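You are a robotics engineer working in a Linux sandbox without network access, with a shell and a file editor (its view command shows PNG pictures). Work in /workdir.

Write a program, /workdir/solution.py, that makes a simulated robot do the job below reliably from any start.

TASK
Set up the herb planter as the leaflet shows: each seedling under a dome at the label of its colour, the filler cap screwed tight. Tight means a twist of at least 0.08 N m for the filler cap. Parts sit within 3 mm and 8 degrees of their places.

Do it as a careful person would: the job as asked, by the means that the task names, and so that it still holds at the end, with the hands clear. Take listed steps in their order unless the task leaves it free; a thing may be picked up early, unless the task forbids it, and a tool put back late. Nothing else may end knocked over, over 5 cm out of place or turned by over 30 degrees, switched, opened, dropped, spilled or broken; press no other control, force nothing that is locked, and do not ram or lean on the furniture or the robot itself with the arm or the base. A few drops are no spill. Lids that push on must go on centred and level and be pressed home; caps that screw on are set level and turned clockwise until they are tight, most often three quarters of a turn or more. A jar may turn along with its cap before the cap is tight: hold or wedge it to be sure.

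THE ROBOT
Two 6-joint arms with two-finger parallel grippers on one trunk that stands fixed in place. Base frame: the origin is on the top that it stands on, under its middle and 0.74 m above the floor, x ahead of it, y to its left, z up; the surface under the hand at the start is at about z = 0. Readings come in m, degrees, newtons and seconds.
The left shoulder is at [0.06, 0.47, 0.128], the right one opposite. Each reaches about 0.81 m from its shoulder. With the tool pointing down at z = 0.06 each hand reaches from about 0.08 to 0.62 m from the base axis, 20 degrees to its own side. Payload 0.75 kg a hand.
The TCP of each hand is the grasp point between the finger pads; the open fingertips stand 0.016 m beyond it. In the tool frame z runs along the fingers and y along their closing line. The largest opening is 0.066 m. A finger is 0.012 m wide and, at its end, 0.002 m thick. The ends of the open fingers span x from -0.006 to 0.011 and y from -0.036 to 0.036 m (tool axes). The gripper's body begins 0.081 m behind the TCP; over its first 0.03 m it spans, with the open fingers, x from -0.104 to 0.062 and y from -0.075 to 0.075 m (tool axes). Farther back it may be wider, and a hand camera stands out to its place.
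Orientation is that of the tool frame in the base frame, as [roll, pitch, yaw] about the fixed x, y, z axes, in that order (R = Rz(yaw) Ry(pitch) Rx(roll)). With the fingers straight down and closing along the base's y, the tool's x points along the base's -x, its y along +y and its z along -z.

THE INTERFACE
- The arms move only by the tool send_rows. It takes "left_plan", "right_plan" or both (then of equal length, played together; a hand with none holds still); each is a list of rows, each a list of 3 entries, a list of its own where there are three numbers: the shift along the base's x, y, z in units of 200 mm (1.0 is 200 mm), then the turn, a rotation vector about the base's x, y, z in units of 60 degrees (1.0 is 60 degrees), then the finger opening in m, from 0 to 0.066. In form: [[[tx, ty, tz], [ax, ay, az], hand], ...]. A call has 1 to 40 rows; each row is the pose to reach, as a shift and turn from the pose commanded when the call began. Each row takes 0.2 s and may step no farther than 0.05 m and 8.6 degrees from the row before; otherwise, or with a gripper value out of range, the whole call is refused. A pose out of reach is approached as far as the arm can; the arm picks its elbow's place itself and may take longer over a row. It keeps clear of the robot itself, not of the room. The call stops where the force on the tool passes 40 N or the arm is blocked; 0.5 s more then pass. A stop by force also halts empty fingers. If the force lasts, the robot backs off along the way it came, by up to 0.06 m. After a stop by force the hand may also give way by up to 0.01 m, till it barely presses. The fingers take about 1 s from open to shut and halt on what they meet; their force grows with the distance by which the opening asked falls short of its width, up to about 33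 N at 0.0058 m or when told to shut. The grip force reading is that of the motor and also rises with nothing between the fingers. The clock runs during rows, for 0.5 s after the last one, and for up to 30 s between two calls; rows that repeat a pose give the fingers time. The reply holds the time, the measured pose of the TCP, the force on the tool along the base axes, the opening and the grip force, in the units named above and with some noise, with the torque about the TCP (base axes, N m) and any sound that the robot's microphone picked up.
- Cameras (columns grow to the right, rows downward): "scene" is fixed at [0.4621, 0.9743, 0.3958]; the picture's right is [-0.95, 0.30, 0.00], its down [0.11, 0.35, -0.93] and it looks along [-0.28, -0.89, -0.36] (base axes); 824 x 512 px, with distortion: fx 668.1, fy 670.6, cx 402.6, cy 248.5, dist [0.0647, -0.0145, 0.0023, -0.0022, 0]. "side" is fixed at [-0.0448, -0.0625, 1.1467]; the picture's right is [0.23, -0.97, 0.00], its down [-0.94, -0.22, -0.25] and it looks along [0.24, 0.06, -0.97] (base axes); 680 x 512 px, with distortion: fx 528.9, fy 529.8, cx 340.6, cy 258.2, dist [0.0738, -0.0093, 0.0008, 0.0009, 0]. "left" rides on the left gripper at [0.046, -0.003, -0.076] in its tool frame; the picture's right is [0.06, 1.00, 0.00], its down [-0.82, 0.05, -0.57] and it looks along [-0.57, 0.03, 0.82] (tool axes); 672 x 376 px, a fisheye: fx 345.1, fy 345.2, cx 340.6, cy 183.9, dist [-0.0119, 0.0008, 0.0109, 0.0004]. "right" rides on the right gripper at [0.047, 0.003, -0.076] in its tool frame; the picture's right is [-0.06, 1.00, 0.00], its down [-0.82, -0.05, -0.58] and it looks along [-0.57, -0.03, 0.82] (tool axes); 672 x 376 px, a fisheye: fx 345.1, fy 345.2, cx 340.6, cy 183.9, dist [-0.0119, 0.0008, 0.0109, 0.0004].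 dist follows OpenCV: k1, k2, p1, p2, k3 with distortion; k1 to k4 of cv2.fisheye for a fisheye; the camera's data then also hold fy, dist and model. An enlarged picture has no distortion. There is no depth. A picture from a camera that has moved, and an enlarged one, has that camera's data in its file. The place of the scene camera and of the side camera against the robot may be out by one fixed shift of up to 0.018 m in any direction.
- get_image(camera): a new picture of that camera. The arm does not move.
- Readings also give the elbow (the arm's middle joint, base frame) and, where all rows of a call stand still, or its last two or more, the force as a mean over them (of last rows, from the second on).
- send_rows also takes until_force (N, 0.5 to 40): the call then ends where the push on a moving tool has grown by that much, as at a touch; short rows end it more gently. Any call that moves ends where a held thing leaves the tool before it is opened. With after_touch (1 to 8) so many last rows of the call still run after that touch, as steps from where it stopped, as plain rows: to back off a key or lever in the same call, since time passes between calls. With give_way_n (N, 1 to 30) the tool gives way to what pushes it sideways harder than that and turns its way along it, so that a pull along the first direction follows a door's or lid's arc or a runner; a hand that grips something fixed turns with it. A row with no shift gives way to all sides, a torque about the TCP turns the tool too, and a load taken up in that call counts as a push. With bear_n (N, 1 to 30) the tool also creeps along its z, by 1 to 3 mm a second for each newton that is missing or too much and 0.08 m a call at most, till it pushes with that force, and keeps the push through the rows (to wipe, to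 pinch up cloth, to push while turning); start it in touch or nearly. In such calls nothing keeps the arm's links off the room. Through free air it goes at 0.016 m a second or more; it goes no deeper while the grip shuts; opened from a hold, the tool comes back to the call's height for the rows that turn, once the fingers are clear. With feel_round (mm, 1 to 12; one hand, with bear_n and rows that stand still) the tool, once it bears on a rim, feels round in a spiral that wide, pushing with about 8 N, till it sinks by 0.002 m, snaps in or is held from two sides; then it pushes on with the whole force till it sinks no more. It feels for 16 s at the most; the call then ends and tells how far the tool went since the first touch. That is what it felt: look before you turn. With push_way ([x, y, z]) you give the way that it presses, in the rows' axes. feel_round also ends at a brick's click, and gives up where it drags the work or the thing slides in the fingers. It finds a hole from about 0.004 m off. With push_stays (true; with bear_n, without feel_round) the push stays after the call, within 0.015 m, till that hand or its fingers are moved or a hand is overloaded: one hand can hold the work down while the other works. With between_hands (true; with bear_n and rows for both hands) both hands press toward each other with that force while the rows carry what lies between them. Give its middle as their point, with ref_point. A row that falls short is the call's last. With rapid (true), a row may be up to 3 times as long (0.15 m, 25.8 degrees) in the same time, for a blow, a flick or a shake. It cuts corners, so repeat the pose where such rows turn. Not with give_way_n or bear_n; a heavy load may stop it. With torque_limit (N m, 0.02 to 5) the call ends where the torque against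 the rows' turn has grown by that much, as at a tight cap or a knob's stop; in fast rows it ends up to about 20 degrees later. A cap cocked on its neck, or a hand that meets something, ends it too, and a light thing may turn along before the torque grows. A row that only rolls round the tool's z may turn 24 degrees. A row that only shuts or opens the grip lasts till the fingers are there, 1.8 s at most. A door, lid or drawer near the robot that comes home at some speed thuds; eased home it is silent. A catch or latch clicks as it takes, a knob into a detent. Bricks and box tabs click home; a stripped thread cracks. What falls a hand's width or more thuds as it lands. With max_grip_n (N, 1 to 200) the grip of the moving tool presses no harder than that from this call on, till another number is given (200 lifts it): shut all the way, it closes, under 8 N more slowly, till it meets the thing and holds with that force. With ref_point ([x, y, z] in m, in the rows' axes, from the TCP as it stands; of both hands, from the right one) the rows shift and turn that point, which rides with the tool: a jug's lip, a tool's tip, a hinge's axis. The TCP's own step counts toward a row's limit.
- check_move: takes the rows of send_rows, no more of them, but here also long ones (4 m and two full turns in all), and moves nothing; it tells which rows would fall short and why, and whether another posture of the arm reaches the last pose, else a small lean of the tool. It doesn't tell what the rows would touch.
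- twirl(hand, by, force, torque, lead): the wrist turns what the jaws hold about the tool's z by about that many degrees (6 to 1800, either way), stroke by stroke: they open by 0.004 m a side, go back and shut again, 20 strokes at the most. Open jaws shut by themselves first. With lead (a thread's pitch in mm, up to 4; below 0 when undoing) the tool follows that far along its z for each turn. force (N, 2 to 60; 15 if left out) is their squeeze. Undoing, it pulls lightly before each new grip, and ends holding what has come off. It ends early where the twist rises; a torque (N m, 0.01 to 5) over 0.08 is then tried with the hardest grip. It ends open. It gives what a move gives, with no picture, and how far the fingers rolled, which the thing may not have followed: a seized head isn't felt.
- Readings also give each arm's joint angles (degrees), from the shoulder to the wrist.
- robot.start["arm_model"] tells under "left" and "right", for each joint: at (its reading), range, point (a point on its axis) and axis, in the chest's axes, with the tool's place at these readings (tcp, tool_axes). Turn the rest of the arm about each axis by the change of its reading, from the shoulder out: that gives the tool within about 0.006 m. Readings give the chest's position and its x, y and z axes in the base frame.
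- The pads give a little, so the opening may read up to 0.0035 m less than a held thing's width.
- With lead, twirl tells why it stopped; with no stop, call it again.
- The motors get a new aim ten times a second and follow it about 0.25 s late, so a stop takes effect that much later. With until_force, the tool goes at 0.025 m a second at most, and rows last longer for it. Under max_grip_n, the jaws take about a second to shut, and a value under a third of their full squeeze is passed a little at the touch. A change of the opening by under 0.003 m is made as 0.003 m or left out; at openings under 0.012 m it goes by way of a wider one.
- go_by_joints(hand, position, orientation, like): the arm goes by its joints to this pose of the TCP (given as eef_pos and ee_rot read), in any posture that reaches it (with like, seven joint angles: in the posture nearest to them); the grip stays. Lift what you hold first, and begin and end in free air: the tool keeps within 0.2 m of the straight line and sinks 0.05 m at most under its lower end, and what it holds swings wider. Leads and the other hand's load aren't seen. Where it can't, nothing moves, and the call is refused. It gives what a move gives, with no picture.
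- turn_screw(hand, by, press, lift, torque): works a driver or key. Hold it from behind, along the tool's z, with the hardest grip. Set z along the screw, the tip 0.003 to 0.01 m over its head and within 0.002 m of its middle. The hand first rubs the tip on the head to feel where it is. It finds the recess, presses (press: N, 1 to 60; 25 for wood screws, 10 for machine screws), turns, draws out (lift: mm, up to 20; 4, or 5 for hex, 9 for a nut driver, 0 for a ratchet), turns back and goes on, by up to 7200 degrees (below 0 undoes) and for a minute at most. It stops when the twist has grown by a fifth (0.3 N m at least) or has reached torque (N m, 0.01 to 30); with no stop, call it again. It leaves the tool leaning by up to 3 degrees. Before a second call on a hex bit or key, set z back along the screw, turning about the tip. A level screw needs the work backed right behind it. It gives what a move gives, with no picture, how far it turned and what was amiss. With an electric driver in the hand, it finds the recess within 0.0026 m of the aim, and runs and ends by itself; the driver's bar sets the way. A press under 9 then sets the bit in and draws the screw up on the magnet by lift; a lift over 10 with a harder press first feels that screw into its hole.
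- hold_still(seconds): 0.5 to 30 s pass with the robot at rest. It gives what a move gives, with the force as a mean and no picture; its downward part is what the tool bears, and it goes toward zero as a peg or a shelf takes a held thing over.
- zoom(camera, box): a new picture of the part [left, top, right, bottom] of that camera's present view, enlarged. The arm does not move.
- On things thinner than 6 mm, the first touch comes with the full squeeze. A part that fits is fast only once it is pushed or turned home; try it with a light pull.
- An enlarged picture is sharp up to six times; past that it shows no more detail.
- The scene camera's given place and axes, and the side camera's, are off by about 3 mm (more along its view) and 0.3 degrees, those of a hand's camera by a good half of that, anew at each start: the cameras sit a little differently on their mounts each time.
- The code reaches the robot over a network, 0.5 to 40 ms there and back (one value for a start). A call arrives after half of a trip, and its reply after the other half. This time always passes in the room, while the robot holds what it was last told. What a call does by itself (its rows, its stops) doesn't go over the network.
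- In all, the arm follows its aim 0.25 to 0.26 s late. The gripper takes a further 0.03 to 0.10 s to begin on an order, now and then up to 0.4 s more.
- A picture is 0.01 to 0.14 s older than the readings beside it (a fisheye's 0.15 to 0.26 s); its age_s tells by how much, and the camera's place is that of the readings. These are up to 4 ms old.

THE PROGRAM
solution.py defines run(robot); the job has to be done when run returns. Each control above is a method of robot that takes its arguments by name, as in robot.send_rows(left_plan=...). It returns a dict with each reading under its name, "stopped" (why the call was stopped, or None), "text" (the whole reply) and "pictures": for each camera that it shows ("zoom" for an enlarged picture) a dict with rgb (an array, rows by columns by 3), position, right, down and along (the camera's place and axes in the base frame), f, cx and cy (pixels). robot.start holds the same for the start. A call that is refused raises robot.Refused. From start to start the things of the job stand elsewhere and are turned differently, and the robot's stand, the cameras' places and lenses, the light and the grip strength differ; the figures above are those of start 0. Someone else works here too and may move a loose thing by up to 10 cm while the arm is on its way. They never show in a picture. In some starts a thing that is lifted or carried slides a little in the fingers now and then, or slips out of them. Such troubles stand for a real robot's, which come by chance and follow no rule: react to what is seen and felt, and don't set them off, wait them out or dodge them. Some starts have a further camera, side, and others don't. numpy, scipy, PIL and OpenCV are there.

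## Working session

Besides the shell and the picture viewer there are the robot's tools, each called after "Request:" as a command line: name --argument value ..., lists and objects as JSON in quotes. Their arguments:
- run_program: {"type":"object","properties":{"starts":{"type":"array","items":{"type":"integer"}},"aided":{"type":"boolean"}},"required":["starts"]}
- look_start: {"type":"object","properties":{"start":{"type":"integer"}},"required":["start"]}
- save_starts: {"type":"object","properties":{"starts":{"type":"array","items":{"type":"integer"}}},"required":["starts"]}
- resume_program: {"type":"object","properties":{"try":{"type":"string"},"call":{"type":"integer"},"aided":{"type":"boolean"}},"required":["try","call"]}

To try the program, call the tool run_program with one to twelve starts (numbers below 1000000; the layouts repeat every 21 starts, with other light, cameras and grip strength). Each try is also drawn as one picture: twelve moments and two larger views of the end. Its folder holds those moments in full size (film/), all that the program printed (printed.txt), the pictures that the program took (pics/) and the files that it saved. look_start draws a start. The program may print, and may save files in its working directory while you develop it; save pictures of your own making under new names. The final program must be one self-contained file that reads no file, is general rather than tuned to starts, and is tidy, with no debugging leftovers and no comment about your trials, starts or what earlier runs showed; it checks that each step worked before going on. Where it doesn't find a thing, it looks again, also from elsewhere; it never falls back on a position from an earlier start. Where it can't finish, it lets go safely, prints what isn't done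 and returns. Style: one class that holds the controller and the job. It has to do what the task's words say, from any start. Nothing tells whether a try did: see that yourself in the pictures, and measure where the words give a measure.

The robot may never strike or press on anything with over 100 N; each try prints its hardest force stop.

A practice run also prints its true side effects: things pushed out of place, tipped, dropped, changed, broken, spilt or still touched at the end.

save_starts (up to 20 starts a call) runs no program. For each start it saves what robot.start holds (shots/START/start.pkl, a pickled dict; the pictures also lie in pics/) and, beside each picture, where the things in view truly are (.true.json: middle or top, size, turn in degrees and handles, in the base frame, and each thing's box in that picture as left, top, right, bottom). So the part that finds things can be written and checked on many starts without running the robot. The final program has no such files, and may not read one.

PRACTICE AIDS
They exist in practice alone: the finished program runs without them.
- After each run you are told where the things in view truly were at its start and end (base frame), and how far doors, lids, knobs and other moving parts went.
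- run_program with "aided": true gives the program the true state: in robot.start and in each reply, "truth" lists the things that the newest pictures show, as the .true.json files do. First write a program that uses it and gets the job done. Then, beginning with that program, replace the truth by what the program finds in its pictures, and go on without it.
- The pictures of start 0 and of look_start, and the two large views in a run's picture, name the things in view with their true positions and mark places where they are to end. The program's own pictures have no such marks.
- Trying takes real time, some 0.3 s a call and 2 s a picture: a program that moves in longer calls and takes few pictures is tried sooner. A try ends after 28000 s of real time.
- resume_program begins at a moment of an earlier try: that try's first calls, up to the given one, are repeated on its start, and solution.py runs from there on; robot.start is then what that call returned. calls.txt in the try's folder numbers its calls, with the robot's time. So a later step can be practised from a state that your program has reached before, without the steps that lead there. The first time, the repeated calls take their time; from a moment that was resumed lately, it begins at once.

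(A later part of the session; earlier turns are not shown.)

```bash
cd /workdir && cat src/f_planter.py
```

```text
class Planter:
    """The controller and the job.

    All that is known is kept as a tree of frames (arm bases, hands, cameras, things) with one covariance, so
    that each picture corrects both the things' places and the arms' own errors. A step that goes wrong raises
    RuntimeError; the job then looks again and tries anew.
    """

    def __init__(self, robot):
        self.robot, self.nodes, self.cov, self.arms = robot, {}, np.zeros((0, 0)), {}
        self.floor, self.labels, self.suspects = 0.18, None, set()
        self.fixtures = [(MAST, np.eye(4))]
        for hand in HANDS:
            shoulder = frame(robot.start["chest position"] + np.array([0.06, 0.47 * SIDE[hand], 0]))
            mount = inv(read_frame(robot.start, hand)) @ camera_frame(robot.start["pictures"][hand])
            self.arms[hand] = dict(shoulder=shoulder, mount=mount, q=np.zeros(6), error=np.zeros(18), lead=np.zeros(12),
                                   lead_cov=np.zeros((18, 18)), opening=WIDE_OPEN, gain=np.ones(3), holds=None)
            self.fixtures.append((ARM_BASE, frame(shoulder[:3, 3] * [1, 1, 0])))
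            self.add(hand + " base", "table", shoulder, spread((8, 2.5, 2), (0.15, 0.3, 0.01)))
            self.add(hand, hand + " base", np.eye(4), np.diag(JOINT_ERROR ** 2))
            self.add(hand + " camera", hand, mount, spread(1.9, 0.2))
        self.read(robot.start)
        for hand in HANDS:
            self.guess_command(hand)

    # -------------------------------------------------------------- what is known

    def add(self, name, parent, pose, cov, kind=None):
        """Enters a frame that rides on its parent and is known within cov."""
        if name not in self.nodes:
            size = len(self.cov)
            self.cov = np.pad(self.cov, (0, len(cov)))
            self.nodes[name] = dict(at=slice(size, size + len(cov)), J=np.eye(6))
        node = self.nodes[name]
        node.update(parent=parent, pose=pose, kind=kind, shape=SHAPES.get(kind))
        self.cov[node["at"]] = self.cov[:, node["at"]] = 0
        self.cov[node["at"], node["at"]] = cov

    def place(self, name):
        return np.eye(4) if name == "table" else self.place(self.nodes[name]["parent"]) @ self.nodes[name]["pose"]

    def things(self, *kinds):
        return [name for name, node in self.nodes.items() if node["kind"] and (not kinds or node["kind"] in kinds)]

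    def relation(self, a, b):
        """The pose of b in a's axes, and how it changes with the errors of all frames."""
        T, H = self.place(b), np.zeros((6, len(self.cov)))
        for name, sign in ((a, -1), (b, 1)):
            while name != "table":
                node = self.nodes[name]
                H[:, node["at"]] += sign * adjoint(inv(T) @ self.place(name)) @ node["J"]
                name = node["parent"]
        return inv(self.place(a)) @ T, H

    def attach(self, name, parent):
        """Lets a thing ride on another from now on."""
        node = self.nodes[name]
        node["pose"], H = self.relation(parent, name)
        node["parent"] = parent
        self.cov[node["at"]] = H @ self.cov
        self.cov[:, node["at"]] = self.cov @ H.T

    def loosen(self, name, cov):
        at = self.nodes[name]["at"]
        self.cov[at, at] += cov

    def correct(self, change):
        for name, node in self.nodes.items():
            if name in self.arms:
                self.arms[name]["error"] += change[node["at"]]
                self.pose_hand(name)
            else:
                node["pose"] = node["pose"] @ step(change[node["at"]])

    def observe(self, a, b, info, vector):
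        """Takes in a measurement of b's motion against a, given as information matrix and vector."""
        before, total = self.relation(a, b)[0], np.zeros(len(self.cov))
        for _ in range(3):
            T, H = self.relation(a, b)
            gain = self.cov @ H.T @ np.linalg.inv(np.eye(6) + info @ H @ self.cov @ H.T)
            change = gain @ (vector - info @ (motion(before, T) - H @ total)) - total
            self.correct(change)
            total += change
            if np.abs(change).max() < 2e-3:
                break
        self.cov -= gain @ info @ H @ self.cov
        self.cov = (self.cov + self.cov.T) / 2

    def constrain(self, a, b, rows, offsets, deviations):
        """Takes in that b's motion against a, along each of rows, is about that offset."""
        weighted = np.array(rows, float).T / np.square(deviations)
        self.observe(a, b, weighted @ rows, weighted @ offsets)

    def doubt(self, a, b):
        """The standard deviation of b's origin against a, across b's z."""
        H = self.relation(a, b)[1][:2]
        return np.sqrt(np.linalg.eigvalsh(H @ self.cov @ H.T)[-1])

    def pose_hand(self, hand):
        arm, node = self.arms[hand], self.nodes[hand]
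        offset, sag, play = arm["error"].reshape(3, 6)
        arm["bias"] = offset + sag * arm["lever"] + play
        node["pose"], J = forward(arm["q"] + arm["bias"])
        node["J"] = np.hstack([J, J * arm["lever"], J])

    def read(self, reply):
        """Takes in the readings; what was known of a joint's play fades as the joint turns."""
        for hand, arm in self.arms.items():
            arm["tool"] = read_frame(reply, hand)
            q = inverse(inv(arm["shoulder"]) @ arm["tool"])
            kept = np.exp(-np.maximum(np.abs(q - arm["q"]) - 0.1 * DEG, 0) / (4 * DEG))
            at = np.arange(12, 18) + self.nodes[hand]["at"].start
            self.cov[at] *= kept[:, None]
            self.cov[:, at] *= kept
            self.cov[at, at] += (1 - kept ** 2) * JOINT_ERROR[12:] ** 2
            arm["error"][12:] *= kept
            arm.update(q=q, lever=leverage(q), width=reply[hand + "_grip_width"])
            self.pose_hand(hand)

    # -------------------------------------------------------------- room to move

    def posture(self, hand, tools):
        """The joint readings at which the tool truly is at these frames."""
        return inverse(inv(self.place(hand + " base")) @ tools) - self.arms[hand]["bias"]

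    def body(self, hand, q):
        """The frames of upper arm, forearm and tool at these joint readings."""
        frames = links(q + self.arms[hand]["bias"])
        return [self.place(hand + " base") @ frames[k] for k in (1, 2, -1)]

    def arm_shapes(self, hand):
        upper, fore, tool = self.body(hand, self.arms[hand]["q"])
        fingers = [(finger, tool @ T) for finger, T in finger_frames(self.arms[hand]["width"])]
        return [(LINK, upper), (LINK, fore), (PALM, tool)] + fingers

    def standing(self, without=()):
        return [(self.nodes[name]["shape"], self.place(name)) for name in self.things() if name not in without]

    def obstacles(self, hand, without=()):
        return self.standing((self.arms[hand]["holds"], *without)) + self.fixtures + self.arm_shapes(OTHER[hand])

    def room(self, hand, q):
        """How near the arm, with what it holds, comes to anything at each of these postures."""
        arm = self.arms[hand]
        points = hand_points(arm["width"])
        if arm["holds"]:
            node = self.nodes[arm["holds"]]
            points = np.vstack([points, apply(node["pose"], node["shape"]["points"])])
        _, fore, tool = self.body(hand, q)
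        points = np.concatenate([carried(tool, points), carried(fore, LINK["points"])], -2)
        return np.minimum(clearance(points, self.obstacles(hand)), points[..., 2].min(-1) - self.floor)

    def route(self, hand, goal):
        """The postures to pass on the way to goal, and the least room on that way."""
        start, best = self.arms[hand]["q"], None
        first, last = self.room(hand, np.array([start, goal]))
        for height, radius in ((None, 0), (0.25, 1), (0.32, 1), (0.39, 1), (0.32, 0.36), (0.45, 0.33), (0.45, 0.22)):
            corners = [start, goal]
            if height:
                corners[1:1] = raised(start, height, radius), raised(goal, height, radius)
            path = np.vstack([np.linspace(a, b, 2 + int(np.abs(b - a) @ SWING / 0.02))
                              for a, b in zip(corners, corners[1:])])
            gone = np.r_[0, np.cumsum(np.abs(np.diff(path, axis=0)) @ SWING)]
            wanted = np.minimum(np.minimum(first + 0.15 * gone, last + 0.15 * (gone[-1] - gone)) - 0.003, 0.025)
            spare = (self.room(hand, path) - wanted).min()
            if best is None or spare > best[1]:
                best = corners[1:], spare
            if spare >= 0:
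                break
        return best

    # -------------------------------------------------------------- moving

    def call(self, control, **arguments):
        try:
            reply = getattr(self.robot, control)(**arguments)
        except self.robot.Refused as refusal:
            raise RuntimeError(f"{control} was refused: {refusal}") from None
        if "left_eef_pos" in reply:
            self.read(reply)
        return reply

    def leads(self, hand, q):
        """How far each joint's command must lead it to bear its load, and how much further to turn it."""
        arm = self.arms[hand]
        load = leverage(q) * (1 + (WEIGHT.get(arm["holds"], 0.02) if arm["holds"] else 0))
        return SAG[0] + SAG[1] * load + arm["lead"][:6], FRICTION[0] + FRICTION[1] * np.abs(load) + arm["lead"][6:]

    def guess_command(self, hand):
        """Rows count from the commanded pose, which is not told: at the start and after a stop it is guessed."""
        arm = self.arms[hand]
        arm["command"], J = forward(arm["q"] + 0.7 * self.leads(hand, arm["q"])[0])
        J[:3] = arm["command"][:3, :3] @ J[:3]
        arm["lead_cov"] = np.diag(np.r_[np.zeros(6), LEAD_ERROR] ** 2)
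        arm["lead_cov"][:6, :6] = (J * (np.array([0.2, 0.5, 0.3, 0.2, 0.25, 0.3]) * DEG) ** 2) @ J.T

    def learn_leads(self, hand, turned, missed, way):
        """Corrects the commanded pose and the leads by what the joints that were led fell short in free air."""
        arm, led = self.arms[hand], way != 0
        kept = np.r_[np.ones(6), np.full(12, np.exp(-np.abs(turned) @ SWING / 0.4))]
        arm["lead"] *= kept[6:]
        cov = arm["lead_cov"] * np.outer(kept, kept) + np.diag((1 - kept ** 2) * np.r_[np.zeros(6), LEAD_ERROR] ** 2)
        T, J = forward(arm["q"])
        to_joints = np.linalg.inv(np.vstack([T[:3, :3] @ J[:3], J[3:]]))[led]
        H = np.hstack([-to_joints, np.eye(6)[led], np.diag(way)[led]])
        expected = H @ cov @ H.T + to_joints @ spread(0.55, 0.15) @ to_joints.T + np.eye(led.sum()) * (0.04 * DEG) ** 2
        expected *= max(1, missed[led] @ np.linalg.solve(expected, missed[led]) / 20)
        gain = cov @ H.T @ np.linalg.inv(expected)
        change = gain @ missed[led]
        arm["command"] = moved(arm["command"], change[:3]) @ frame(R=rot(change[3:6]))
        arm["lead"] += change[6:]
        arm["lead_cov"] = cov - gain @ H @ cov

    def send(self, hand, aims, **options):
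        """Commands joint angles one after the other, as rows of the tool's poses."""
        arm, tools = self.arms[hand], []
        for before, aim in zip([inverse(arm["command"]), *aims], aims):
            d = motion(*links(np.array([before, aim]))[-1])
            count = int(max(np.linalg.norm(d[:3]) / 0.042, np.linalg.norm(d[3:]) / (7.8 * DEG))) + 1
            tools += list(links(np.linspace(before, aim, count + 1)[1:])[-1])
        while tools:
            origin, rows = arm["command"], []
            while tools and len(rows) < 40:
                turn = rotvec(tools[0][:3, :3] @ origin[:3, :3].T)
                if np.linalg.norm(turn) > 160 * DEG:
                    break
                arm["command"] = tools.pop(0)
                shift = (arm["command"] - origin)[:3, 3]
                rows.append([(shift / 0.2).tolist(), (turn / (60 * DEG)).tolist(), arm["opening"]])
            reply = self.call("send_rows", **{hand + "_plan": rows}, **options)
            if reply["stopped"] or "out of reach" in reply["text"]:
                self.guess_command(hand)
                raise RuntimeError(f"the {hand} arm was stopped: {reply['stopped'] or 'out of reach'}")

    def follow(self, hand, path, free=True, **options):
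        """Moves through postures, leading each joint; in free air it learns from where the arm comes to rest."""
        start = reached = self.arms[hand]["q"]
        way, aims = np.zeros(6), []
        for q in path:
            turning = np.abs(q - reached) > 0.025 * DEG
            way, reached = np.where(turning, np.sign(q - reached), way), np.where(turning, q, reached)
            sag, friction = self.leads(hand, reached)
            aims.append(reached + sag + way * friction)
        self.send(hand, aims + [aims[-1], aims[-1], aims[-1] - way * friction * EASE_OFF], **options)
        if free and way.any():
            self.learn_leads(hand, reached - start, reached - self.arms[hand]["q"], way)

    def travel(self, hand, goal):
        """Goes to a posture, over and round what is in the way."""
        corners, spare = self.route(hand, goal)
        if spare < -0.012:
            raise RuntimeError(f"no free way for the {hand} arm")
        path, last = [], self.arms[hand]["q"]
        for corner in corners:
            turn = np.abs(corner - last)
            if turn.max() > 0.02 * DEG or corner is corners[-1]:
                path += [last + (corner - last) * share for share in eased(max(turn @ SWING / 0.05, turn.max() / (7 * DEG)))]
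                last = corner
        self.follow(hand, path)

    def steer(self, hand, goal, free=True, stride=0.012):
        """Takes the tool straight to a frame nearby; returns the shift that is still missing."""
        start = self.place(hand)
        d = motion(start, goal)
        shares = eased(max(np.linalg.norm(d[:3]) / stride, np.linalg.norm(d[3:]) / (5 * DEG)))
        self.follow(hand, self.posture(hand, np.array([start @ step(d * share) for share in shares])), free)
        return goal[:3, 3] - self.place(hand)[:3, 3]

    def settle(self, hand, goal, sideways, upward, tip=(0, 0, 0), free=True):
        """Steers to a frame till a point that rides on the tool is that near its place; returns what is missing."""
        for _ in range(4):
            self.steer(hand, goal, free)
            missing = apply(goal, tip) - apply(self.place(hand), tip)
            if np.linalg.norm(missing[:2]) < sideways and abs(missing[2]) < upward or not free and missing[2] < -0.003:
                break
        return missing

    def grip(self, hand, opening, **options):
        """Opens or shuts the fingers, with the push taken off the joints."""
        arm = self.arms[hand]
        arm["opening"] = float(opening)
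        self.send(hand, [arm["q"] + self.leads(hand, arm["q"])[0]] * 2, **options)

    def park(self, hand):
        home = self.posture(hand, frame([0.28, 0.44 * SIDE[hand], 0.3], tool_axes(0)))
        if np.abs(home - self.arms[hand]["q"]).max() > 8 * DEG:
            self.travel(hand, home)

    # -------------------------------------------------------------- looking

    def look(self, hand, point=None, span=0.1):
        """A picture of the hand's camera; with a point, an enlarged one of that much around it."""
        arm = self.arms[hand]
        if point is None:
            picture = self.call("get_image", camera=hand)["pictures"][hand]
            gain = table_gain(picture["rgb"])
            arm["gain"] = arm["gain"] if gain is None else gain
        else:
            lens = self.robot.start["pictures"][hand]
            point, size = apply(inv(self.place(hand + " camera")), point), np.array(lens["rgb"].shape[1::-1])
            half = np.clip(span / 2 * lens["f"] / np.linalg.norm(point), 45, 180)
            middle = np.clip(project(lens, point), half, size - half)
            box = [int(value) for value in (*(middle - half), *(middle + half))]
            picture = self.call("zoom", camera=hand, box=box)["pictures"]["zoom"]
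        return dict(rgb=(picture["rgb"] * arm["gain"]).astype(np.float32), lens=picture, maps={}, hand=hand,
                    blur=1.0 if point is None else 1.5, turn=inv(camera_frame(picture)) @ arm["tool"] @ arm["mount"])

    def eye(self, view):
        return self.place(view["hand"] + " camera") @ inv(view["turn"])

    def in_sight(self, view, things):
        """Of things (shape, place), those that a view may show, with their poses in its axes."""
        into, lens, near = inv(self.eye(view)), view["lens"], []
        field = np.hypot(lens["cx"], lens["cy"]) / lens["f"]
        for model, T in things:
            middle = apply(into @ T, model["middle"])
            distance = np.linalg.norm(middle)
            if distance < model["radius"] or np.arccos(middle[2] / distance) < field + np.arcsin(model["radius"] / distance):
                near.append((model, into @ T))
        return near

    def robot_shapes(self, view):
        return self.fixtures + self.arm_shapes(OTHER[view["hand"]]) + self.arm_shapes(view["hand"])[-2:]

    def measure(self, view, name, leeway):
        """Fits a thing in a view, allowing for that much more than is known of its place."""
        T, H = self.relation(view["hand"] + " camera", name)
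        others = self.in_sight(view, self.standing([name]) + self.robot_shapes(view))
        known = H @ self.cov @ H.T
        found = fit(view, self.nodes[name]["shape"], view["turn"] @ T, known + leeway, others)
        if found is None or found["edges"]["weight"].sum() < 14:
            return None
        soften = np.linalg.inv(np.eye(6) + 0.12 * found["info"] @ spread(0.15, 0.08)) * 0.12
        info, vector = soften @ found["info"], soften @ found["vector"]
        surprise = vector @ (np.linalg.solve(info + np.linalg.inv(spread(40, 30)), vector)
                             - np.linalg.solve(np.eye(6) + known @ info, known @ vector))
        return dict(found, info=info, vector=vector, surprise=surprise,
                    good=found["share"] > CUES[self.nodes[name]["kind"]][3])

    def track(self, view, name, leeway=None):
        """Corrects a thing's place from a view: True if it is seen, False if it is not where it should show, and
        None if the view does not show that place. With leeway it may have moved by that much."""
        found = self.measure(view, name, spread(0.4, 0.3))
        if found and leeway is not None:
            farther = self.measure(view, name, leeway)
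            if farther and farther["share"] > found["share"] + 0.08:
                found = farther
        if not found or not found["good"]:
            return found and False
        if found["surprise"] > 22:
            if leeway is None:
                return False
            self.loosen(name, leeway)
        self.observe(view["hand"] + " camera", name, found["info"], found["vector"])
        return True

    def find_tips(self, view):
        """Corrects the camera's place on the hand from the open fingertips."""
        T, H = self.relation(view["hand"] + " camera", view["hand"])
        found = fit(view, TIPS, view["turn"] @ T, H @ self.cov @ H.T + spread(0.3, 0.05))
        if found and found["share"] > 0.75:
            soften = np.linalg.inv(np.eye(6) + 0.3 * found["info"] @ spread((0.3, 0.2, 0.5), 0.2)) * 0.3
            self.observe(view["hand"] + " camera", view["hand"], soften @ found["info"], soften @ found["vector"])

    def viewpoint(self, hand, point, distance, slant=25 * DEG, bearing=None, about=()):
        """A posture from which the camera sees a point past all things but those that the look is about, as near
        to that distance, that slant from upright and that bearing as it can; with its cost."""
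        yaws, slants, distances = [a.ravel() for a in np.meshgrid(
            np.arange(24) * 15 * DEG, np.arange(-35, 76, 10) * DEG, distance * np.array([0.8, 1, 1.25, 1.6, 2.1]))]
        sights = np.stack([np.sin(slants) * np.cos(yaws), np.sin(slants) * np.sin(yaws), -np.cos(slants)], 1)
        eyes = point - sights * distances[:, None]
        tools = joint(2, yaws) @ joint(1, SIGHT - slants) @ frame(R=tool_axes(0))
        tools[:, :3, 3] = eyes - tools[:, :3, :3] @ self.nodes[hand + " camera"]["pose"][:3, 3]
        q = self.posture(hand, tools)
        cost = (strain(q) + 4 * np.log(distances / distance) ** 2 + ((np.abs(slants) - slant) / (25 * DEG)) ** 2
                + 0.6 * np.abs(q - self.arms[hand]["q"]) @ SWING)
        if bearing is not None:
            cost += 2 * np.sin(yaws - bearing) ** 2
        order = np.argsort(cost)[:np.isfinite(cost).sum()]
        screens = self.obstacles(hand, about)
        for some in np.array_split(order, len(order) // 25 + 1) if len(order) else ():
            lines = eyes[some, None] + (point - eyes[some, None]) * np.linspace(0, 0.9, 30)[:, None]
            for k in some[(self.room(hand, q[some]) > 0.03) & (clearance(lines, screens) > 0.008)][:4]:
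                if self.route(hand, q[k])[1] > -0.005:
                    return q[k], cost[k]
        return None, np.inf

    def inspect(self, hands, point, distance, **wishes):
        """A picture of a point by whichever of these hands has the better view."""
        views = {hand: self.viewpoint(hand, np.array(point, float), distance, **wishes) for hand in hands}
        hand = min(views, key=lambda hand: views[hand][1])
        if views[hand][0] is None:
            raise RuntimeError("no place to look from")
        self.arms[hand]["opening"] = WIDE_OPEN
        self.travel(hand, views[hand][0])
        return self.look(hand)

    # -------------------------------------------------------------- planning

    def grip_costs(self, hand, name, poses, careful):
        """The cost of each grip, and the best turn for it, on a part at each of these poses."""
        model, how = self.nodes[name]["shape"], HANDLING[self.nodes[name]["kind"]]
        tools = poses[:, None, None] @ how["turns"] @ how["grips"][:, None]
        above = tools.copy()
        above[..., 2, 3] += max(how["rise"], how["hover"])
        q = self.posture(hand, tools)
        slant = np.arccos(np.clip(-tools[..., 2, 2], -1, 1))
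        cost = strain(q) + 0.5 * strain(self.posture(hand, above)) + (slant / (40 * DEG)) ** 2
        cost += 0.1 * np.abs(q[..., 5]) + 0.3 * (tools[..., 2, 0] < -0.1)
        for k, pose in enumerate(poses) if careful else ():
            able = np.isfinite(cost[k])
            if able.any():
                others = self.standing([name]) + self.fixtures
                fingers = carried(tools[k][able], hand_points(how["opening"])[len(PALM["points"]):])
                rest = np.concatenate([carried(tools[k][able], PALM["points"]),
                                       carried(self.body(hand, q[k][able])[1], LINK["points"])], 1)
                cost[k][able] += crowding(fingers, others, 0.3 * MM, 6 * MM)
                cost[k][able] += crowding(rest, others + [(model, pose)], 5 * MM, 25 * MM)
        return cost.min(-1), cost.argmin(-1)

    def free_spots(self, name):
        """Poses on the table where a part could be put down."""
        node = self.nodes[name]
        yaws = np.arange(0, 360, 15) * DEG if node["kind"] in SYMMETRY else [0]
        spots = np.array([frame([x, y, 0], yaw=yaw) for x in np.arange(0.08, 0.58, 0.03)
                          for y in np.arange(-0.45, 0.46, 0.03) for yaw in yaws])
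        points = node["shape"]["points"]
        points = points[np.unique((points / 0.025).round(), axis=0, return_index=True)[1]]
        return spots[clearance(carried(spots, points), self.standing([name]) + self.fixtures) > 0.02]

    def plan(self, name, goal):
        """How to take a part to its goal, or else to a spot on the table from where it can be taken there: cost,
        hand, grip, the turns at both ends and that spot."""
        ends = {hand: self.grip_costs(hand, name, np.array([self.place(name), goal]), True) for hand in HANDS}
        best = min((dict(cost=cost[:, grip].sum(), hand=hand, grip=grip, turns=turn[:, grip], spot=None)
                    for hand, (cost, turn) in ends.items() for grip in range(cost.shape[1])), key=lambda way: way["cost"])
        if best["cost"] < RELAY_COST + 1:
            return best
        spots = self.free_spots(name)

        def legs(poses, careful):
            costs = [self.grip_costs(hand, name, poses, careful) for hand in HANDS]
            totals = np.array([cost[:, None] + ends[hand][0] for hand, (cost, _) in zip(HANDS, costs)])
            return totals.min((0, 3)).sum(1) + RELAY_COST, totals[:, 0, 0], [turn[0] for _, turn in costs]

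        hopes = legs(spots, False)[0] if len(spots) else []
        for k in np.argsort(hopes)[:60]:
            if hopes[k] > best["cost"] - 0.3:
                break
            (cost,), first, turns = legs(spots[k:k + 1], True)
            if cost < best["cost"]:
                side, grip = np.unravel_index(first.argmin(), first.shape)
                best = dict(cost=cost, hand=HANDS[side], grip=grip, spot=spots[k],
                            turns=(ends[HANDS[side]][1][0, grip], turns[side][grip]))
        return best
```

```bash
cd /workdir && cat src/g_job.py dev.py
```

```text
    # -------------------------------------------------------------- finding things

    def review(self, view):
        """Corrects the places of all things in a view, and notes those that are not where they should show."""
        shown = [model for model, _ in self.in_sight(view, self.standing())]
        for name in self.things():
            node = self.nodes[name]
            if node["kind"] == "leaflet" or node["parent"] in HANDS or not any(node["shape"] is model for model in shown):
                continue
            if np.linalg.norm(self.place(name)[:3, 3] - self.eye(view)[:3, 3]) < 0.5:
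                seen = self.track(view, name)
                if seen:
                    self.suspects.discard(name)

    def candidates(self, view, kind):
        """Fits of a thing at the patches of its colour in a view, with the best fit for each patch."""
        model, (colour, _, width, needed), eye = SHAPES[kind], CUES[kind], self.eye(view)
        alike = [(other, T) for other, T in self.standing() if other is SHAPES["leaflet"] or colour in other["colours"]]
        others = self.in_sight(view, self.standing() + self.robot_shapes(view))
        H = self.relation("table", view["hand"] + " camera")[1][3:]
        skew_view = np.sqrt(np.trace(H @ self.cov @ H.T) / 3) / DEG + 0.3
        count = SYMMETRY.get(kind, 36)
        for spot in cue_spots(view, eye, kind, self.in_sight(view, alike + self.robot_shapes(view))):
            poses = [frame([*spot[:2], 0], yaw=yaw * DEG) @ frame(-model["middle"] * [1, 1, 0])
                     for yaw in range(0, 360 // count, 10)]
            ranked = sweep(view, eye, model, poses, model["radius"] * 0.9 if width > 20 else 0.03)
            fits = []
            for score, T in ranked[:4 if count == 1 else 2]:
                if score > 0.25:
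                    leeway = spread((6, 6, 2 + 4 * skew_view), (skew_view, skew_view, 4 if count < 36 else 0.01))
                    fits.append(fit(view, model, inv(eye) @ T, leeway, others))
            fits = [found for found in fits if found and found["share"] > needed + 0.05 and found["shown"] > 0.55]
            if fits:
                yield max(fits, key=lambda found: found["share"] * found["length"])

    def search(self, view, names):
        """Looks in a view for those of these things that are not found yet."""
        for name in names:
            kind = name.split()[0]
            for found in self.candidates(view, kind) if name not in self.things() else ():
                T = self.eye(view) @ found["pose"]
                level = frame([*T[:2, 3], 0.002 if kind in HERBS else 0], yaw=heading(T))
                inner = apply(level, SHAPES[kind]["middle"] + (SHAPES[kind]["corners"] - SHAPES[kind]["middle"]) * 0.6)
                taken = self.standing(["leaflet", *(["tray"] if kind in HERBS else HERBS if kind == "tray" else [])])
                if clearance(inner, taken + self.fixtures) < 0 or kind in HERBS and band_colour(view, found["pose"]) != kind:
                    continue
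                self.add(name, "table", level, spread((80, 80, 2.5 if kind in HERBS else 0.2),
                                                      (0.15, 0.15, 20 if kind in SYMMETRY else 0.01)), kind)
                self.constrain(view["hand"] + " camera", name, np.eye(6), motion(level, T), [4 * MM] * 3 + [2 * DEG] * 3)
                self.track(view, name)
                break

    def find_leaflet(self, view):
        """The leaflet stands behind the deck; its place matters only for keeping clear of it."""
        eye, model = self.eye(view), SHAPES["leaflet"]
        poses = [frame([0.55, 0, 0], yaw=yaw * DEG) for yaw in range(-102, -77, 3)]
        others = self.in_sight(view, self.standing(["leaflet"]) + self.robot_shapes(view))
        found = fit(view, model, inv(eye) @ sweep(view, eye, model, poses, 0.13)[0][1],
                    spread((10, 8, 1), (0.5, 0.5, 2)), others)
        if found and found["length"] > self.nodes["leaflet"].get("length", 60) and found["share"] > CUES["leaflet"][3]:
            T = eye @ found["pose"]
            self.nodes["leaflet"].update(pose=frame([*T[:2, 3], 0], yaw=heading(T)), length=found["length"])

    def find_sleeve(self, view):
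        """Turns the tank's frame so that its sleeve is where the deck's small hole will be."""
        shares = []
        for side in (1, -1):
            self.add("sleeve", "tank", seat(np.multiply(STEM_HOLE, side), 0), spread((0.2, 0.2, 0.05), 0.01), "sleeve")
            found = self.measure(view, "sleeve", spread((1, 1, 0.3), 0.1))
            shares.append(found["share"] if found else 0)
        self.nodes["sleeve"].update(pose=seat(STEM_HOLE, 0), kind=None)
        if max(shares) > 0.7 and min(shares) < 0.5:
            if shares[1] > shares[0]:
                self.turn_frame("tank", np.pi)
            self.nodes["sleeve"]["kind"] = "sleeve"

    def turn_frame(self, name, angle):
        node, A = self.nodes[name], adjoint(frame(yaw=-angle))
        node["pose"] = node["pose"] @ frame(yaw=angle)
        self.cov[node["at"]] = A @ self.cov[node["at"]]
        self.cov[:, node["at"]] = self.cov[:, node["at"]] @ A.T

    def find_post(self, view):
        """The post stands in the middle of its stand, one way or the other."""
        shares = []
        for yaw in (0, np.pi / 2):
            self.add("post", "stand", frame([0, 0, 4 * MM], yaw=yaw), spread((0.5, 0.5, 0.3), (0.8, 0.8, 2)), "post")
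            found = self.measure(view, "post", spread(0.3, 0.3))
            shares.append(found["share"] if found and found["shown"] > 0.6 else 0)
        self.nodes["post"].update(pose=frame([0, 0, 4 * MM], yaw=np.argmax(shares) * np.pi / 2), kind=None)
        if max(shares) > 0.65 and min(shares) < max(shares) - 0.15:
            self.nodes["post"]["kind"] = "post"

    def read_labels(self, view):
        """The labels' colours along the deck."""
        pose = inv(self.eye(view)) @ self.place("deck")
        across = np.stack(np.meshgrid(np.arange(-24, 25, 2), np.arange(-59, -47, 2), 14), -1).reshape(-1, 3)
        pixels = project(view["lens"], apply(pose, (across + np.array([[[x, 0, 0]] for x, _ in HOLES])) * MM))
        votes = np.array([(sample(colour_map(view, COLOUR_ID[herb]), pixels) > 0.5).mean(1) for herb in HERBS])
        if sorted(votes.argmax(0)) == [0, 1, 2] and votes.max(0).min() > 0.2:
            self.labels = [HERBS[k] for k in votes.argmax(0)]
            self.nodes["deck"]["shape"] = deck_shape(self.labels)

    def take_in(self, view):
        """Learns all that a view tells about things that are known and things that are still missing."""
        self.review(view)
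        self.search(view, ["deck"])
        if "deck" not in self.things():
            return
        if not self.labels:
            self.read_labels(view)
        self.search(view, ["tank"])
        if "tank" in self.things() and "sleeve" not in self.things():
            self.find_sleeve(view)

    def survey(self):
        """Finds every part; the views of the planter, from several sides, also show the arms' errors."""
        self.add("leaflet", "table", frame([0.5, 0, 0], yaw=-np.pi / 2), spread(0.01, 0.01), "leaflet")
        for hand in HANDS:
            self.park(hand)
        for hand in HANDS:
            for x, distance, slant, bearing in ((0.43, 0.4, 20, 0), (0.25, 0.36, 10, 0), (0.36, 0.36, 35, 90), (0.33, 0.34, 25, -45)):
                view = self.inspect([hand], (x, 0, 0.01), distance, slant=slant * DEG, bearing=bearing * SIDE[hand] * DEG)
                self.find_tips(view)
                self.take_in(view)
                if x > 0.4 and "deck" in self.things():
                    self.find_leaflet(view)
            for x, y in ((0.4, 0.36), (0.26, 0.3), (0.12, 0.26), (0.54, 0.4), (0.38, 0.56)):
                view = self.inspect([hand], (x, y * SIDE[hand], 0.03), 0.34, bearing=0)
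                self.take_in(view)
                self.search(view, LOOSE)
                if "stand" in self.things() and "post" not in self.things():
                    self.find_post(view)
            self.park(hand)
        self.floor = 0.0

    # -------------------------------------------------------------- handling

    def confirm(self, view, name):
        """Makes sure of a thing's place in a close view."""
        if not self.track(view, name, NUDGE):
            self.suspects.add(name)
            raise RuntimeError(f"the {name} is not where it was")
        self.review(view)

    def pick(self, hand, name, hold):
        """Grips a part, with the tool at frame hold in the part's axes, and lifts it free."""
        arm, node = self.arms[hand], self.nodes[name]
        how, planned = HANDLING[node["kind"]], self.place(name)
        arm["opening"] = WIDE_OPEN
        self.travel(hand, self.posture(hand, moved(planned @ hold, UP * how["hover"])))
        self.confirm(self.look(hand), name)
        if np.linalg.norm(motion(planned, self.place(name))[:3]) > 0.012:
            raise RuntimeError(f"the {name} was moved")
        arm["opening"] = how["opening"]
        self.steer(hand, moved(self.place(name) @ hold, UP * 0.012))
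        self.confirm(self.look(hand), name)
        self.steer(hand, moved(self.place(name) @ hold, UP * 0.004))
        if self.steer(hand, self.place(name) @ hold, free=False)[2] < -0.003:
            raise RuntimeError(f"the fingers met something at the {name}")
        self.grip(hand, 0, max_grip_n=how["force"])
        if not -0.005 < arm["width"] - how["width"] < 0.002:
            raise RuntimeError(f"the {name} is not in the grip")
        self.attach(name, hand)
        arm["holds"] = name
        self.loosen(name, spread((0.6, 2, 0.4), (1.5, 1.5, 2 if node["kind"] in SYMMETRY else 0.01)))
        closing = node["pose"][1, :3]
        rows = [np.r_[closing, np.cross(how["point"], closing)], np.r_[0, 0, 0, np.cross(UP, closing)]]
        offsets = [-apply(node["pose"], how["point"])[1], -closing[2]]
        if node["kind"] in SYMMETRY:
            rows, offsets = rows + [np.r_[0, 0, 0, np.cross([1, 0, 0], closing)]], offsets + [-closing[0]]
        self.constrain(hand, name, rows, offsets, [0.4 * MM, 1 * DEG, 0.7 * DEG][:len(rows)])
        self.steer(hand, moved(self.place(hand), UP * how["rise"]))

    def watch(self, hand, name, parent):
        """Lets the other hand look at a held part and its seat from the side."""
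        foot = self.place(name)[:3, 3]
        view = self.inspect([OTHER[hand]], foot, 0.2, slant=55 * DEG, about=[name, parent])
        self.review(view)
        view = self.look(OTHER[hand], foot, 0.11)
        self.review(view)
        self.track(view, name, SLIP)

    def put(self, hand, name, parent, home):
        """Sets the held part down at frame home in its parent's axes, and lets go."""
        arm, node = self.arms[hand], self.nodes[name]
        how = HANDLING[node["kind"]]
        entry = 0 if parent == "table" else how["entry"]

        def tool_at(height):
            return self.place(parent) @ moved(home, UP * height) @ inv(node["pose"])

        def line_up(height):
            self.settle(hand, tool_at(height), 0.6 * MM, node["pose"][:3, 3])
            view = self.look(hand)
            self.review(view)
            self.track(view, name, SLIP)

        self.travel(hand, self.posture(hand, tool_at(how["rise"])))
        self.loosen(name, spread(0.3, (0.5, 0.5, 0.01)))
        line_up(how["rise"])
        self.steer(hand, tool_at(entry + 0.012))
        line_up(entry + 0.008)
        if parent != "table" and self.doubt(parent, name) > how["slack"] / 3:
            self.watch(hand, name, parent)
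        self.steer(hand, tool_at(entry + 0.005))
        self.steer(hand, tool_at(entry + 0.0025))
        for height in [entry - 0.005] * (entry > 0.012) + [0.003] * (entry > 0.005) + [-0.001, -0.004, -0.007]:
            self.steer(hand, tool_at(height), free=False)
            reached = motion(self.place(parent) @ home, self.place(name))[2]
            self.note("lower", name, height, reached)
            if reached > height + 0.002:
                break
        if reached > 0.005:
            self.steer(hand, tool_at(how["rise"]))
            raise RuntimeError(f"the {name} does not go home")
        self.relax(hand)
        self.grip(hand, how["opening"])
        arm["holds"] = None
        if parent == "table":
            T = self.place(name)
            self.add(name, parent, frame([*T[:2, 3], 0], yaw=heading(T)),
                     spread((2, 2, 0.2), (0.15, 0.15, 1.5 if node["kind"] in SYMMETRY else 0.01)), node["kind"])
        else:
            self.attach(name, parent)
            self.loosen(name, spread((1, 1, 2), (2, 2, 1 if node["kind"] in SYMMETRY else 0.01)))
            self.constrain(parent, name, np.eye(6), motion(node["pose"], home), [0.8 * MM, 0.8 * MM, 2 * MM] + [1 * DEG] * 3)
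        self.steer(hand, moved(self.place(hand), UP * how["hover"]))
        arm["opening"] = WIDE_OPEN
        self.grip(hand, WIDE_OPEN)
        self.confirm(self.look(hand), name)

    def note(self, *facts):
        pass

    def recover(self):
        """Brings both hands into free air after a step went wrong."""
        for hand, arm in self.arms.items():
            name = arm["holds"]
            if name and arm["width"] < HANDLING[self.nodes[name]["kind"]]["width"] - 0.005:
                self.attach(name, "table")
                self.suspects.add(name)
                arm["holds"] = None
            if not arm["holds"] and arm["opening"] == 0:
                self.grip(hand, WIDE_OPEN)
            if self.room(hand, arm["q"]) < 0.012:
                self.steer(hand, moved(self.place(hand), UP * 0.04))

    def install(self, name, parent, home):
        """Takes a part to its seat, by way of the table where need be."""
        how = HANDLING[self.nodes[name]["kind"]]
        for _ in range(3):
            way = self.plan(name, self.place(parent) @ home)
            if not np.isfinite(way["cost"]):
                raise RuntimeError(f"no way to bring the {name} to its place")
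            hand, (first, last) = way["hand"], how["turns"][list(way["turns"])]
            self.park(OTHER[hand])
            self.pick(hand, name, first @ how["grips"][way["grip"]])
            if way["spot"] is None:
                self.put(hand, name, parent, home @ last @ inv(first))
                self.turn_frame(name, heading(first @ inv(last)))
                return
            self.put(hand, name, "table", way["spot"] @ last @ inv(first))

    def screw_cap(self):
        how = HANDLING["cap"]
        upright = len(how["grips"]) // 2
        costs = {hand: self.grip_costs(hand, "cap", self.place("cap")[None], True) for hand in HANDS}
        hand = min(HANDS, key=lambda hand: costs[hand][0][0, upright])
        hold = how["turns"][costs[hand][1][0, upright]] @ frame([0, 0, 0.02], tool_axes(0))
        self.park(OTHER[hand])
        self.travel(hand, self.posture(hand, moved(self.place("cap") @ hold, UP * how["hover"])))
        self.confirm(self.look(hand), "cap")
        self.arms[hand]["opening"] = 0.044
        for height in (0.012, 0.004, 0):
            self.steer(hand, moved(self.place("cap") @ hold, UP * height))
        reply = self.call("twirl", hand=hand, by=720, force=15, torque=0.15, lead=3)
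        self.note(reply["text"])
        self.arms[hand]["aim"] = self.arms[hand]["q"].copy()
        self.steer(hand, moved(self.place(hand), UP * how["hover"]))
        self.grip(hand, WIDE_OPEN)
        self.loosen("cap", spread((0.5, 0.5, 3), (1, 1, 0.01)))
        self.confirm(self.look(hand), "cap")

    def steps(self):
        yield "float", "tank", seat(STEM_HOLE, 4)
        yield "deck", "tank", seat((0, 0), 64)
        yield "cap", "deck", seat(NECK, 17)
        for k in range(3):
            yield f"cup {k + 1}", "deck", seat(HOLES[k], -22)
        for k in range(3):
            yield self.labels[k], f"cup {k + 1}", seat((0, 0), 3)
        for k in range(3):
            yield f"dome {k + 1}", f"cup {k + 1}", seat((0, 0), 39)
        yield "post", "deck", seat(SOCKET, 14)
        yield "hood", "post", seat((0, 0), 134)


def run(robot):
    Planter(robot).run()


# ================================================================== development wrapper (not in the final program)
import pickle, time, traceback, os
np.set_printoptions(precision=2, suppress=True, linewidth=220, floatmode='fixed', sign=' ')
KIND={'planter tank':'tank','planter deck':'deck','level float':'float','planting cup':'cup','basil seedling':'green','shiso seedling':'purple','chive seedling':'yellow','seedling dome':'dome','lamp post':'post','lamp hood':'hood','filler cap':'cap','post holder':'stand','seedling holder':'tray'}
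def truthT(t):
    T=frame([t['centre'][0],t['centre'][1],t['foot_top_z'][0]],yaw=t['yaw']*DEG)
    return T@frame([0,.0295,0]) if t['name']=='lamp hood' else T
class Dev(Planter):
    def __init__(s,robot):
        s.n=0; s.t0=time.time(); s.f=open('dev.txt','w'); s.logf=open('log.pkl','wb'); s.truth=robot.start.get('truth') or []; s.time=0; s.im=None
        s.truth0=list(s.truth); os.makedirs('v',exist_ok=True); s.keep('start',{},robot.start); super().__init__(robot)
    def keep(s,control,args,r):
        pickle.dump(dict(r,control=control,args=args,n=s.n,pictures={c:dict(p) for c,p in r.get('pictures',{}).items()}),s.logf); s.logf.flush()
    def note(s,*a):
        print('%4d %5.0f %5.0f'%(s.n,s.time,time.time()-s.t0),*[('%.4f'%x if isinstance(x,float) else x) for x in a],file=s.f,flush=True)
    def call(s,control,**a):
        s.n+=1; r=super().call(control,**a); s.keep(control,a,r); s.time=r.get('t',s.time)
        if 'truth' in r: s.truth=r['truth']
        if r.get('stopped') or 'sound' in r['text'] or 'heard' in r['text']: s.note('REPLY',r.get('stopped'),[l for l in r['text'].split('\n') if not l.startswith(('left_','right_','chest','t:'))])
        return r
    def flush_view(s):
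        if s.im is not None: cv2.imwrite(s.im[0],s.im[1],[cv2.IMWRITE_JPEG_QUALITY,88])
        s.im=None
    def look(s,hand,*a,**k):
        s.flush_view(); v=super().look(hand,*a,**k); sc=2 if v['blur']==1 else 1
        s.im=['v/%04d.jpg'%s.n,cv2.resize(np.clip(v['rgb'][...,::-1]*1.2,0,255).astype(np.uint8),None,fx=sc,fy=sc,interpolation=cv2.INTER_CUBIC),sc]
        cv2.putText(s.im[1],'%d %s'%(s.n,hand),(5,20),0,.7,(0,255,255),2); s.note('look',hand,'zoom' if sc==1 else '','tcp',s.place(hand)[:3,3]*1e3); return v
    def measure(s,view,name,leeway):
        r=super().measure(view,name,leeway); s.fits.append(r); return r
    fits=[]
    def true_error(s,name):
        """estimate minus truth, both relative to the tank"""
        kind=s.nodes[name]['kind']; T=s.place(name); c=[t for t in s.truth if KIND.get(t['name'])==kind]
        if not c: return ''
        mid=apply(T,SHAPES[kind]['middle']); t=min(c,key=lambda t:np.linalg.norm(mid-t['centre'])); e=(mid-t['centre'])/MM
        return 'err %s tilt %.1f/%s'%(e,tilt(T)/DEG,t['tilt'])+(' yaw %.1f'%(wrap(heading(T)-t['yaw']*DEG,2*np.pi/SYMMETRY[kind])/DEG) if kind in SYMMETRY else '')
    def track(s,view,name,leeway=None):
        s.fits=[]; ok=super().track(view,name,leeway); rs=[r for r in s.fits if r]
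        if rs:
            r=rs[-1] if len(rs)>1 and rs[-1]['share']>rs[0]['share']+.08 else rs[0]; sc=s.im[2] if s.im else 1
            for u,q,e in zip(project(view['lens'],apply(r['pose'],r['edges']['P'])),r['quality'],r['residual']) if s.im else ():
                cv2.circle(s.im[1],tuple(int(x) for x in np.round(((u+.5)*sc-.5)*8)),7,(0,255,0) if q>.25 and abs(e)<1.2*view['blur'] else (0,0,255) if q>.25 else (255,0,255),-1,shift=3)
            s.note('   ',name.ljust(7),ok,'sh %.2f len %3d shown %.2f chi %4.1f'%(r['share'],r['length'],r['shown'],r['surprise']),'d',r['d'][:3]/MM,r['d'][3:]/DEG,s.true_error(name))
        return ok
    def steer(s,hand,goal,free=True,**k):
        m=super().steer(hand,goal,free,**k); s.note('steer',hand,'free' if free else 'touch','miss',m/MM,'rot',motion(s.place(hand),goal)[3:]/DEG,'z %.1f'%(goal[2,3]/MM),'lag',(s.arms[hand]['aim']-s.arms[hand]['q'])/DEG); return m
    def travel(s,hand,goal):
        super().travel(hand,goal); s.note('travel',hand,'miss',(goal-s.arms[hand]['q'])/DEG,'lag',(s.arms[hand]['aim']-s.arms[hand]['q'])/DEG)
    def grip(s,hand,opening,**k):
        super().grip(hand,opening,**k); s.note('grip',hand,float(opening),'width %.1f'%(s.arms[hand]['width']/MM))
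    def doubt(s,a,b):
        d=super().doubt(a,b); s.note('doubt',a,b,'%.2f'%(d/MM)); return d
    def plan(s,name,goal):
        w=super().plan(name,goal); s.note('PLAN',name,w['hand'],'lean',(w['grip']%17-8)*7.5,'cost %.1f'%w['cost'],None if w['spot'] is None else w['spot'][:2,3]); return w
    def state(s):
        for h,a in s.arms.items(): s.note(h,'offsets',a['error'][:6]/DEG,'base',(s.place(h+' base')[:3,3]-a['shoulder'][:3,3])/MM,'mount',motion(a['mount'],s.nodes[h+' camera']['pose'])[:3]/MM)
        for name in s.things():
            s.note('  =',name.ljust(7),s.nodes[name]['parent'].ljust(7),s.nodes[name]['pose'][:3,3]/MM,'yaw %.1f'%(heading(s.nodes[name]['pose'])/DEG),s.true_error(name) if name not in('leaflet','sleeve') else '')
    def save(s,tag):
        keep={k:v for k,v in s.__dict__.items() if k not in('robot','f','logf','im','fits','t0')}
        keep['nodes']={k:dict(v,shape=None) for k,v in s.nodes.items()}; keep['fixtures']=None
        pickle.dump(keep,open('state_%04d.pkl'%s.n,'wb')); s.note('STATE',tag,s.n)
    def fill_from_truth(s):
        for t in s.truth0:
            kind=KIND.get(t['name'])
            if not kind: continue
            T=truthT(t)
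            if any(np.linalg.norm(s.place(n)[:2,3]-T[:2,3])<.025 for n in s.things(kind)): continue
            names=[n for n in (*LOOSE,'deck','tank','post') if n.split()[0]==kind]; name=([n for n in names if n not in s.things()] or names)[0]
            s.note('FROM TRUTH',name); print('FROM TRUTH',name); s.add(name,'table',T,spread((5,5,.3),(.2,.2,1 if kind in SYMMETRY else .01)),kind)
        s.labels=s.labels or list(HERBS)
    def run(s):
        try:
            s.survey(); s.truth=s.truth0; s.state(); s.fill_from_truth(); s.save('survey')
            for name,parent,home in s.steps():
                for k in range(2):
                    try:
                        s.install(name,parent,home); s.note('DONE',name,motion(home,s.nodes[name]['pose'])[:3]/MM,[t for t in s.truth if KIND.get(t['name'])==s.nodes[name]['kind']])
                        if name=='cap': s.screw_cap()
                        s.save(name); break
                    except RuntimeError as e:
                        s.note('TROUBLE',name,e); print(s.n,'TROUBLE',name,e); s.recover()
                        if any(a['holds'] for a in s.arms.values()): return
                else: return
            s.park('left'); s.park('right')
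        except Exception:
            s.note(traceback.format_exc()); print(traceback.format_exc()[-600:])
        finally:
            s.flush_view(); s.state(); print('calls',s.n,'real %.0f'%(time.time()-s.t0))
def run(robot):
    Dev(robot).run()
```

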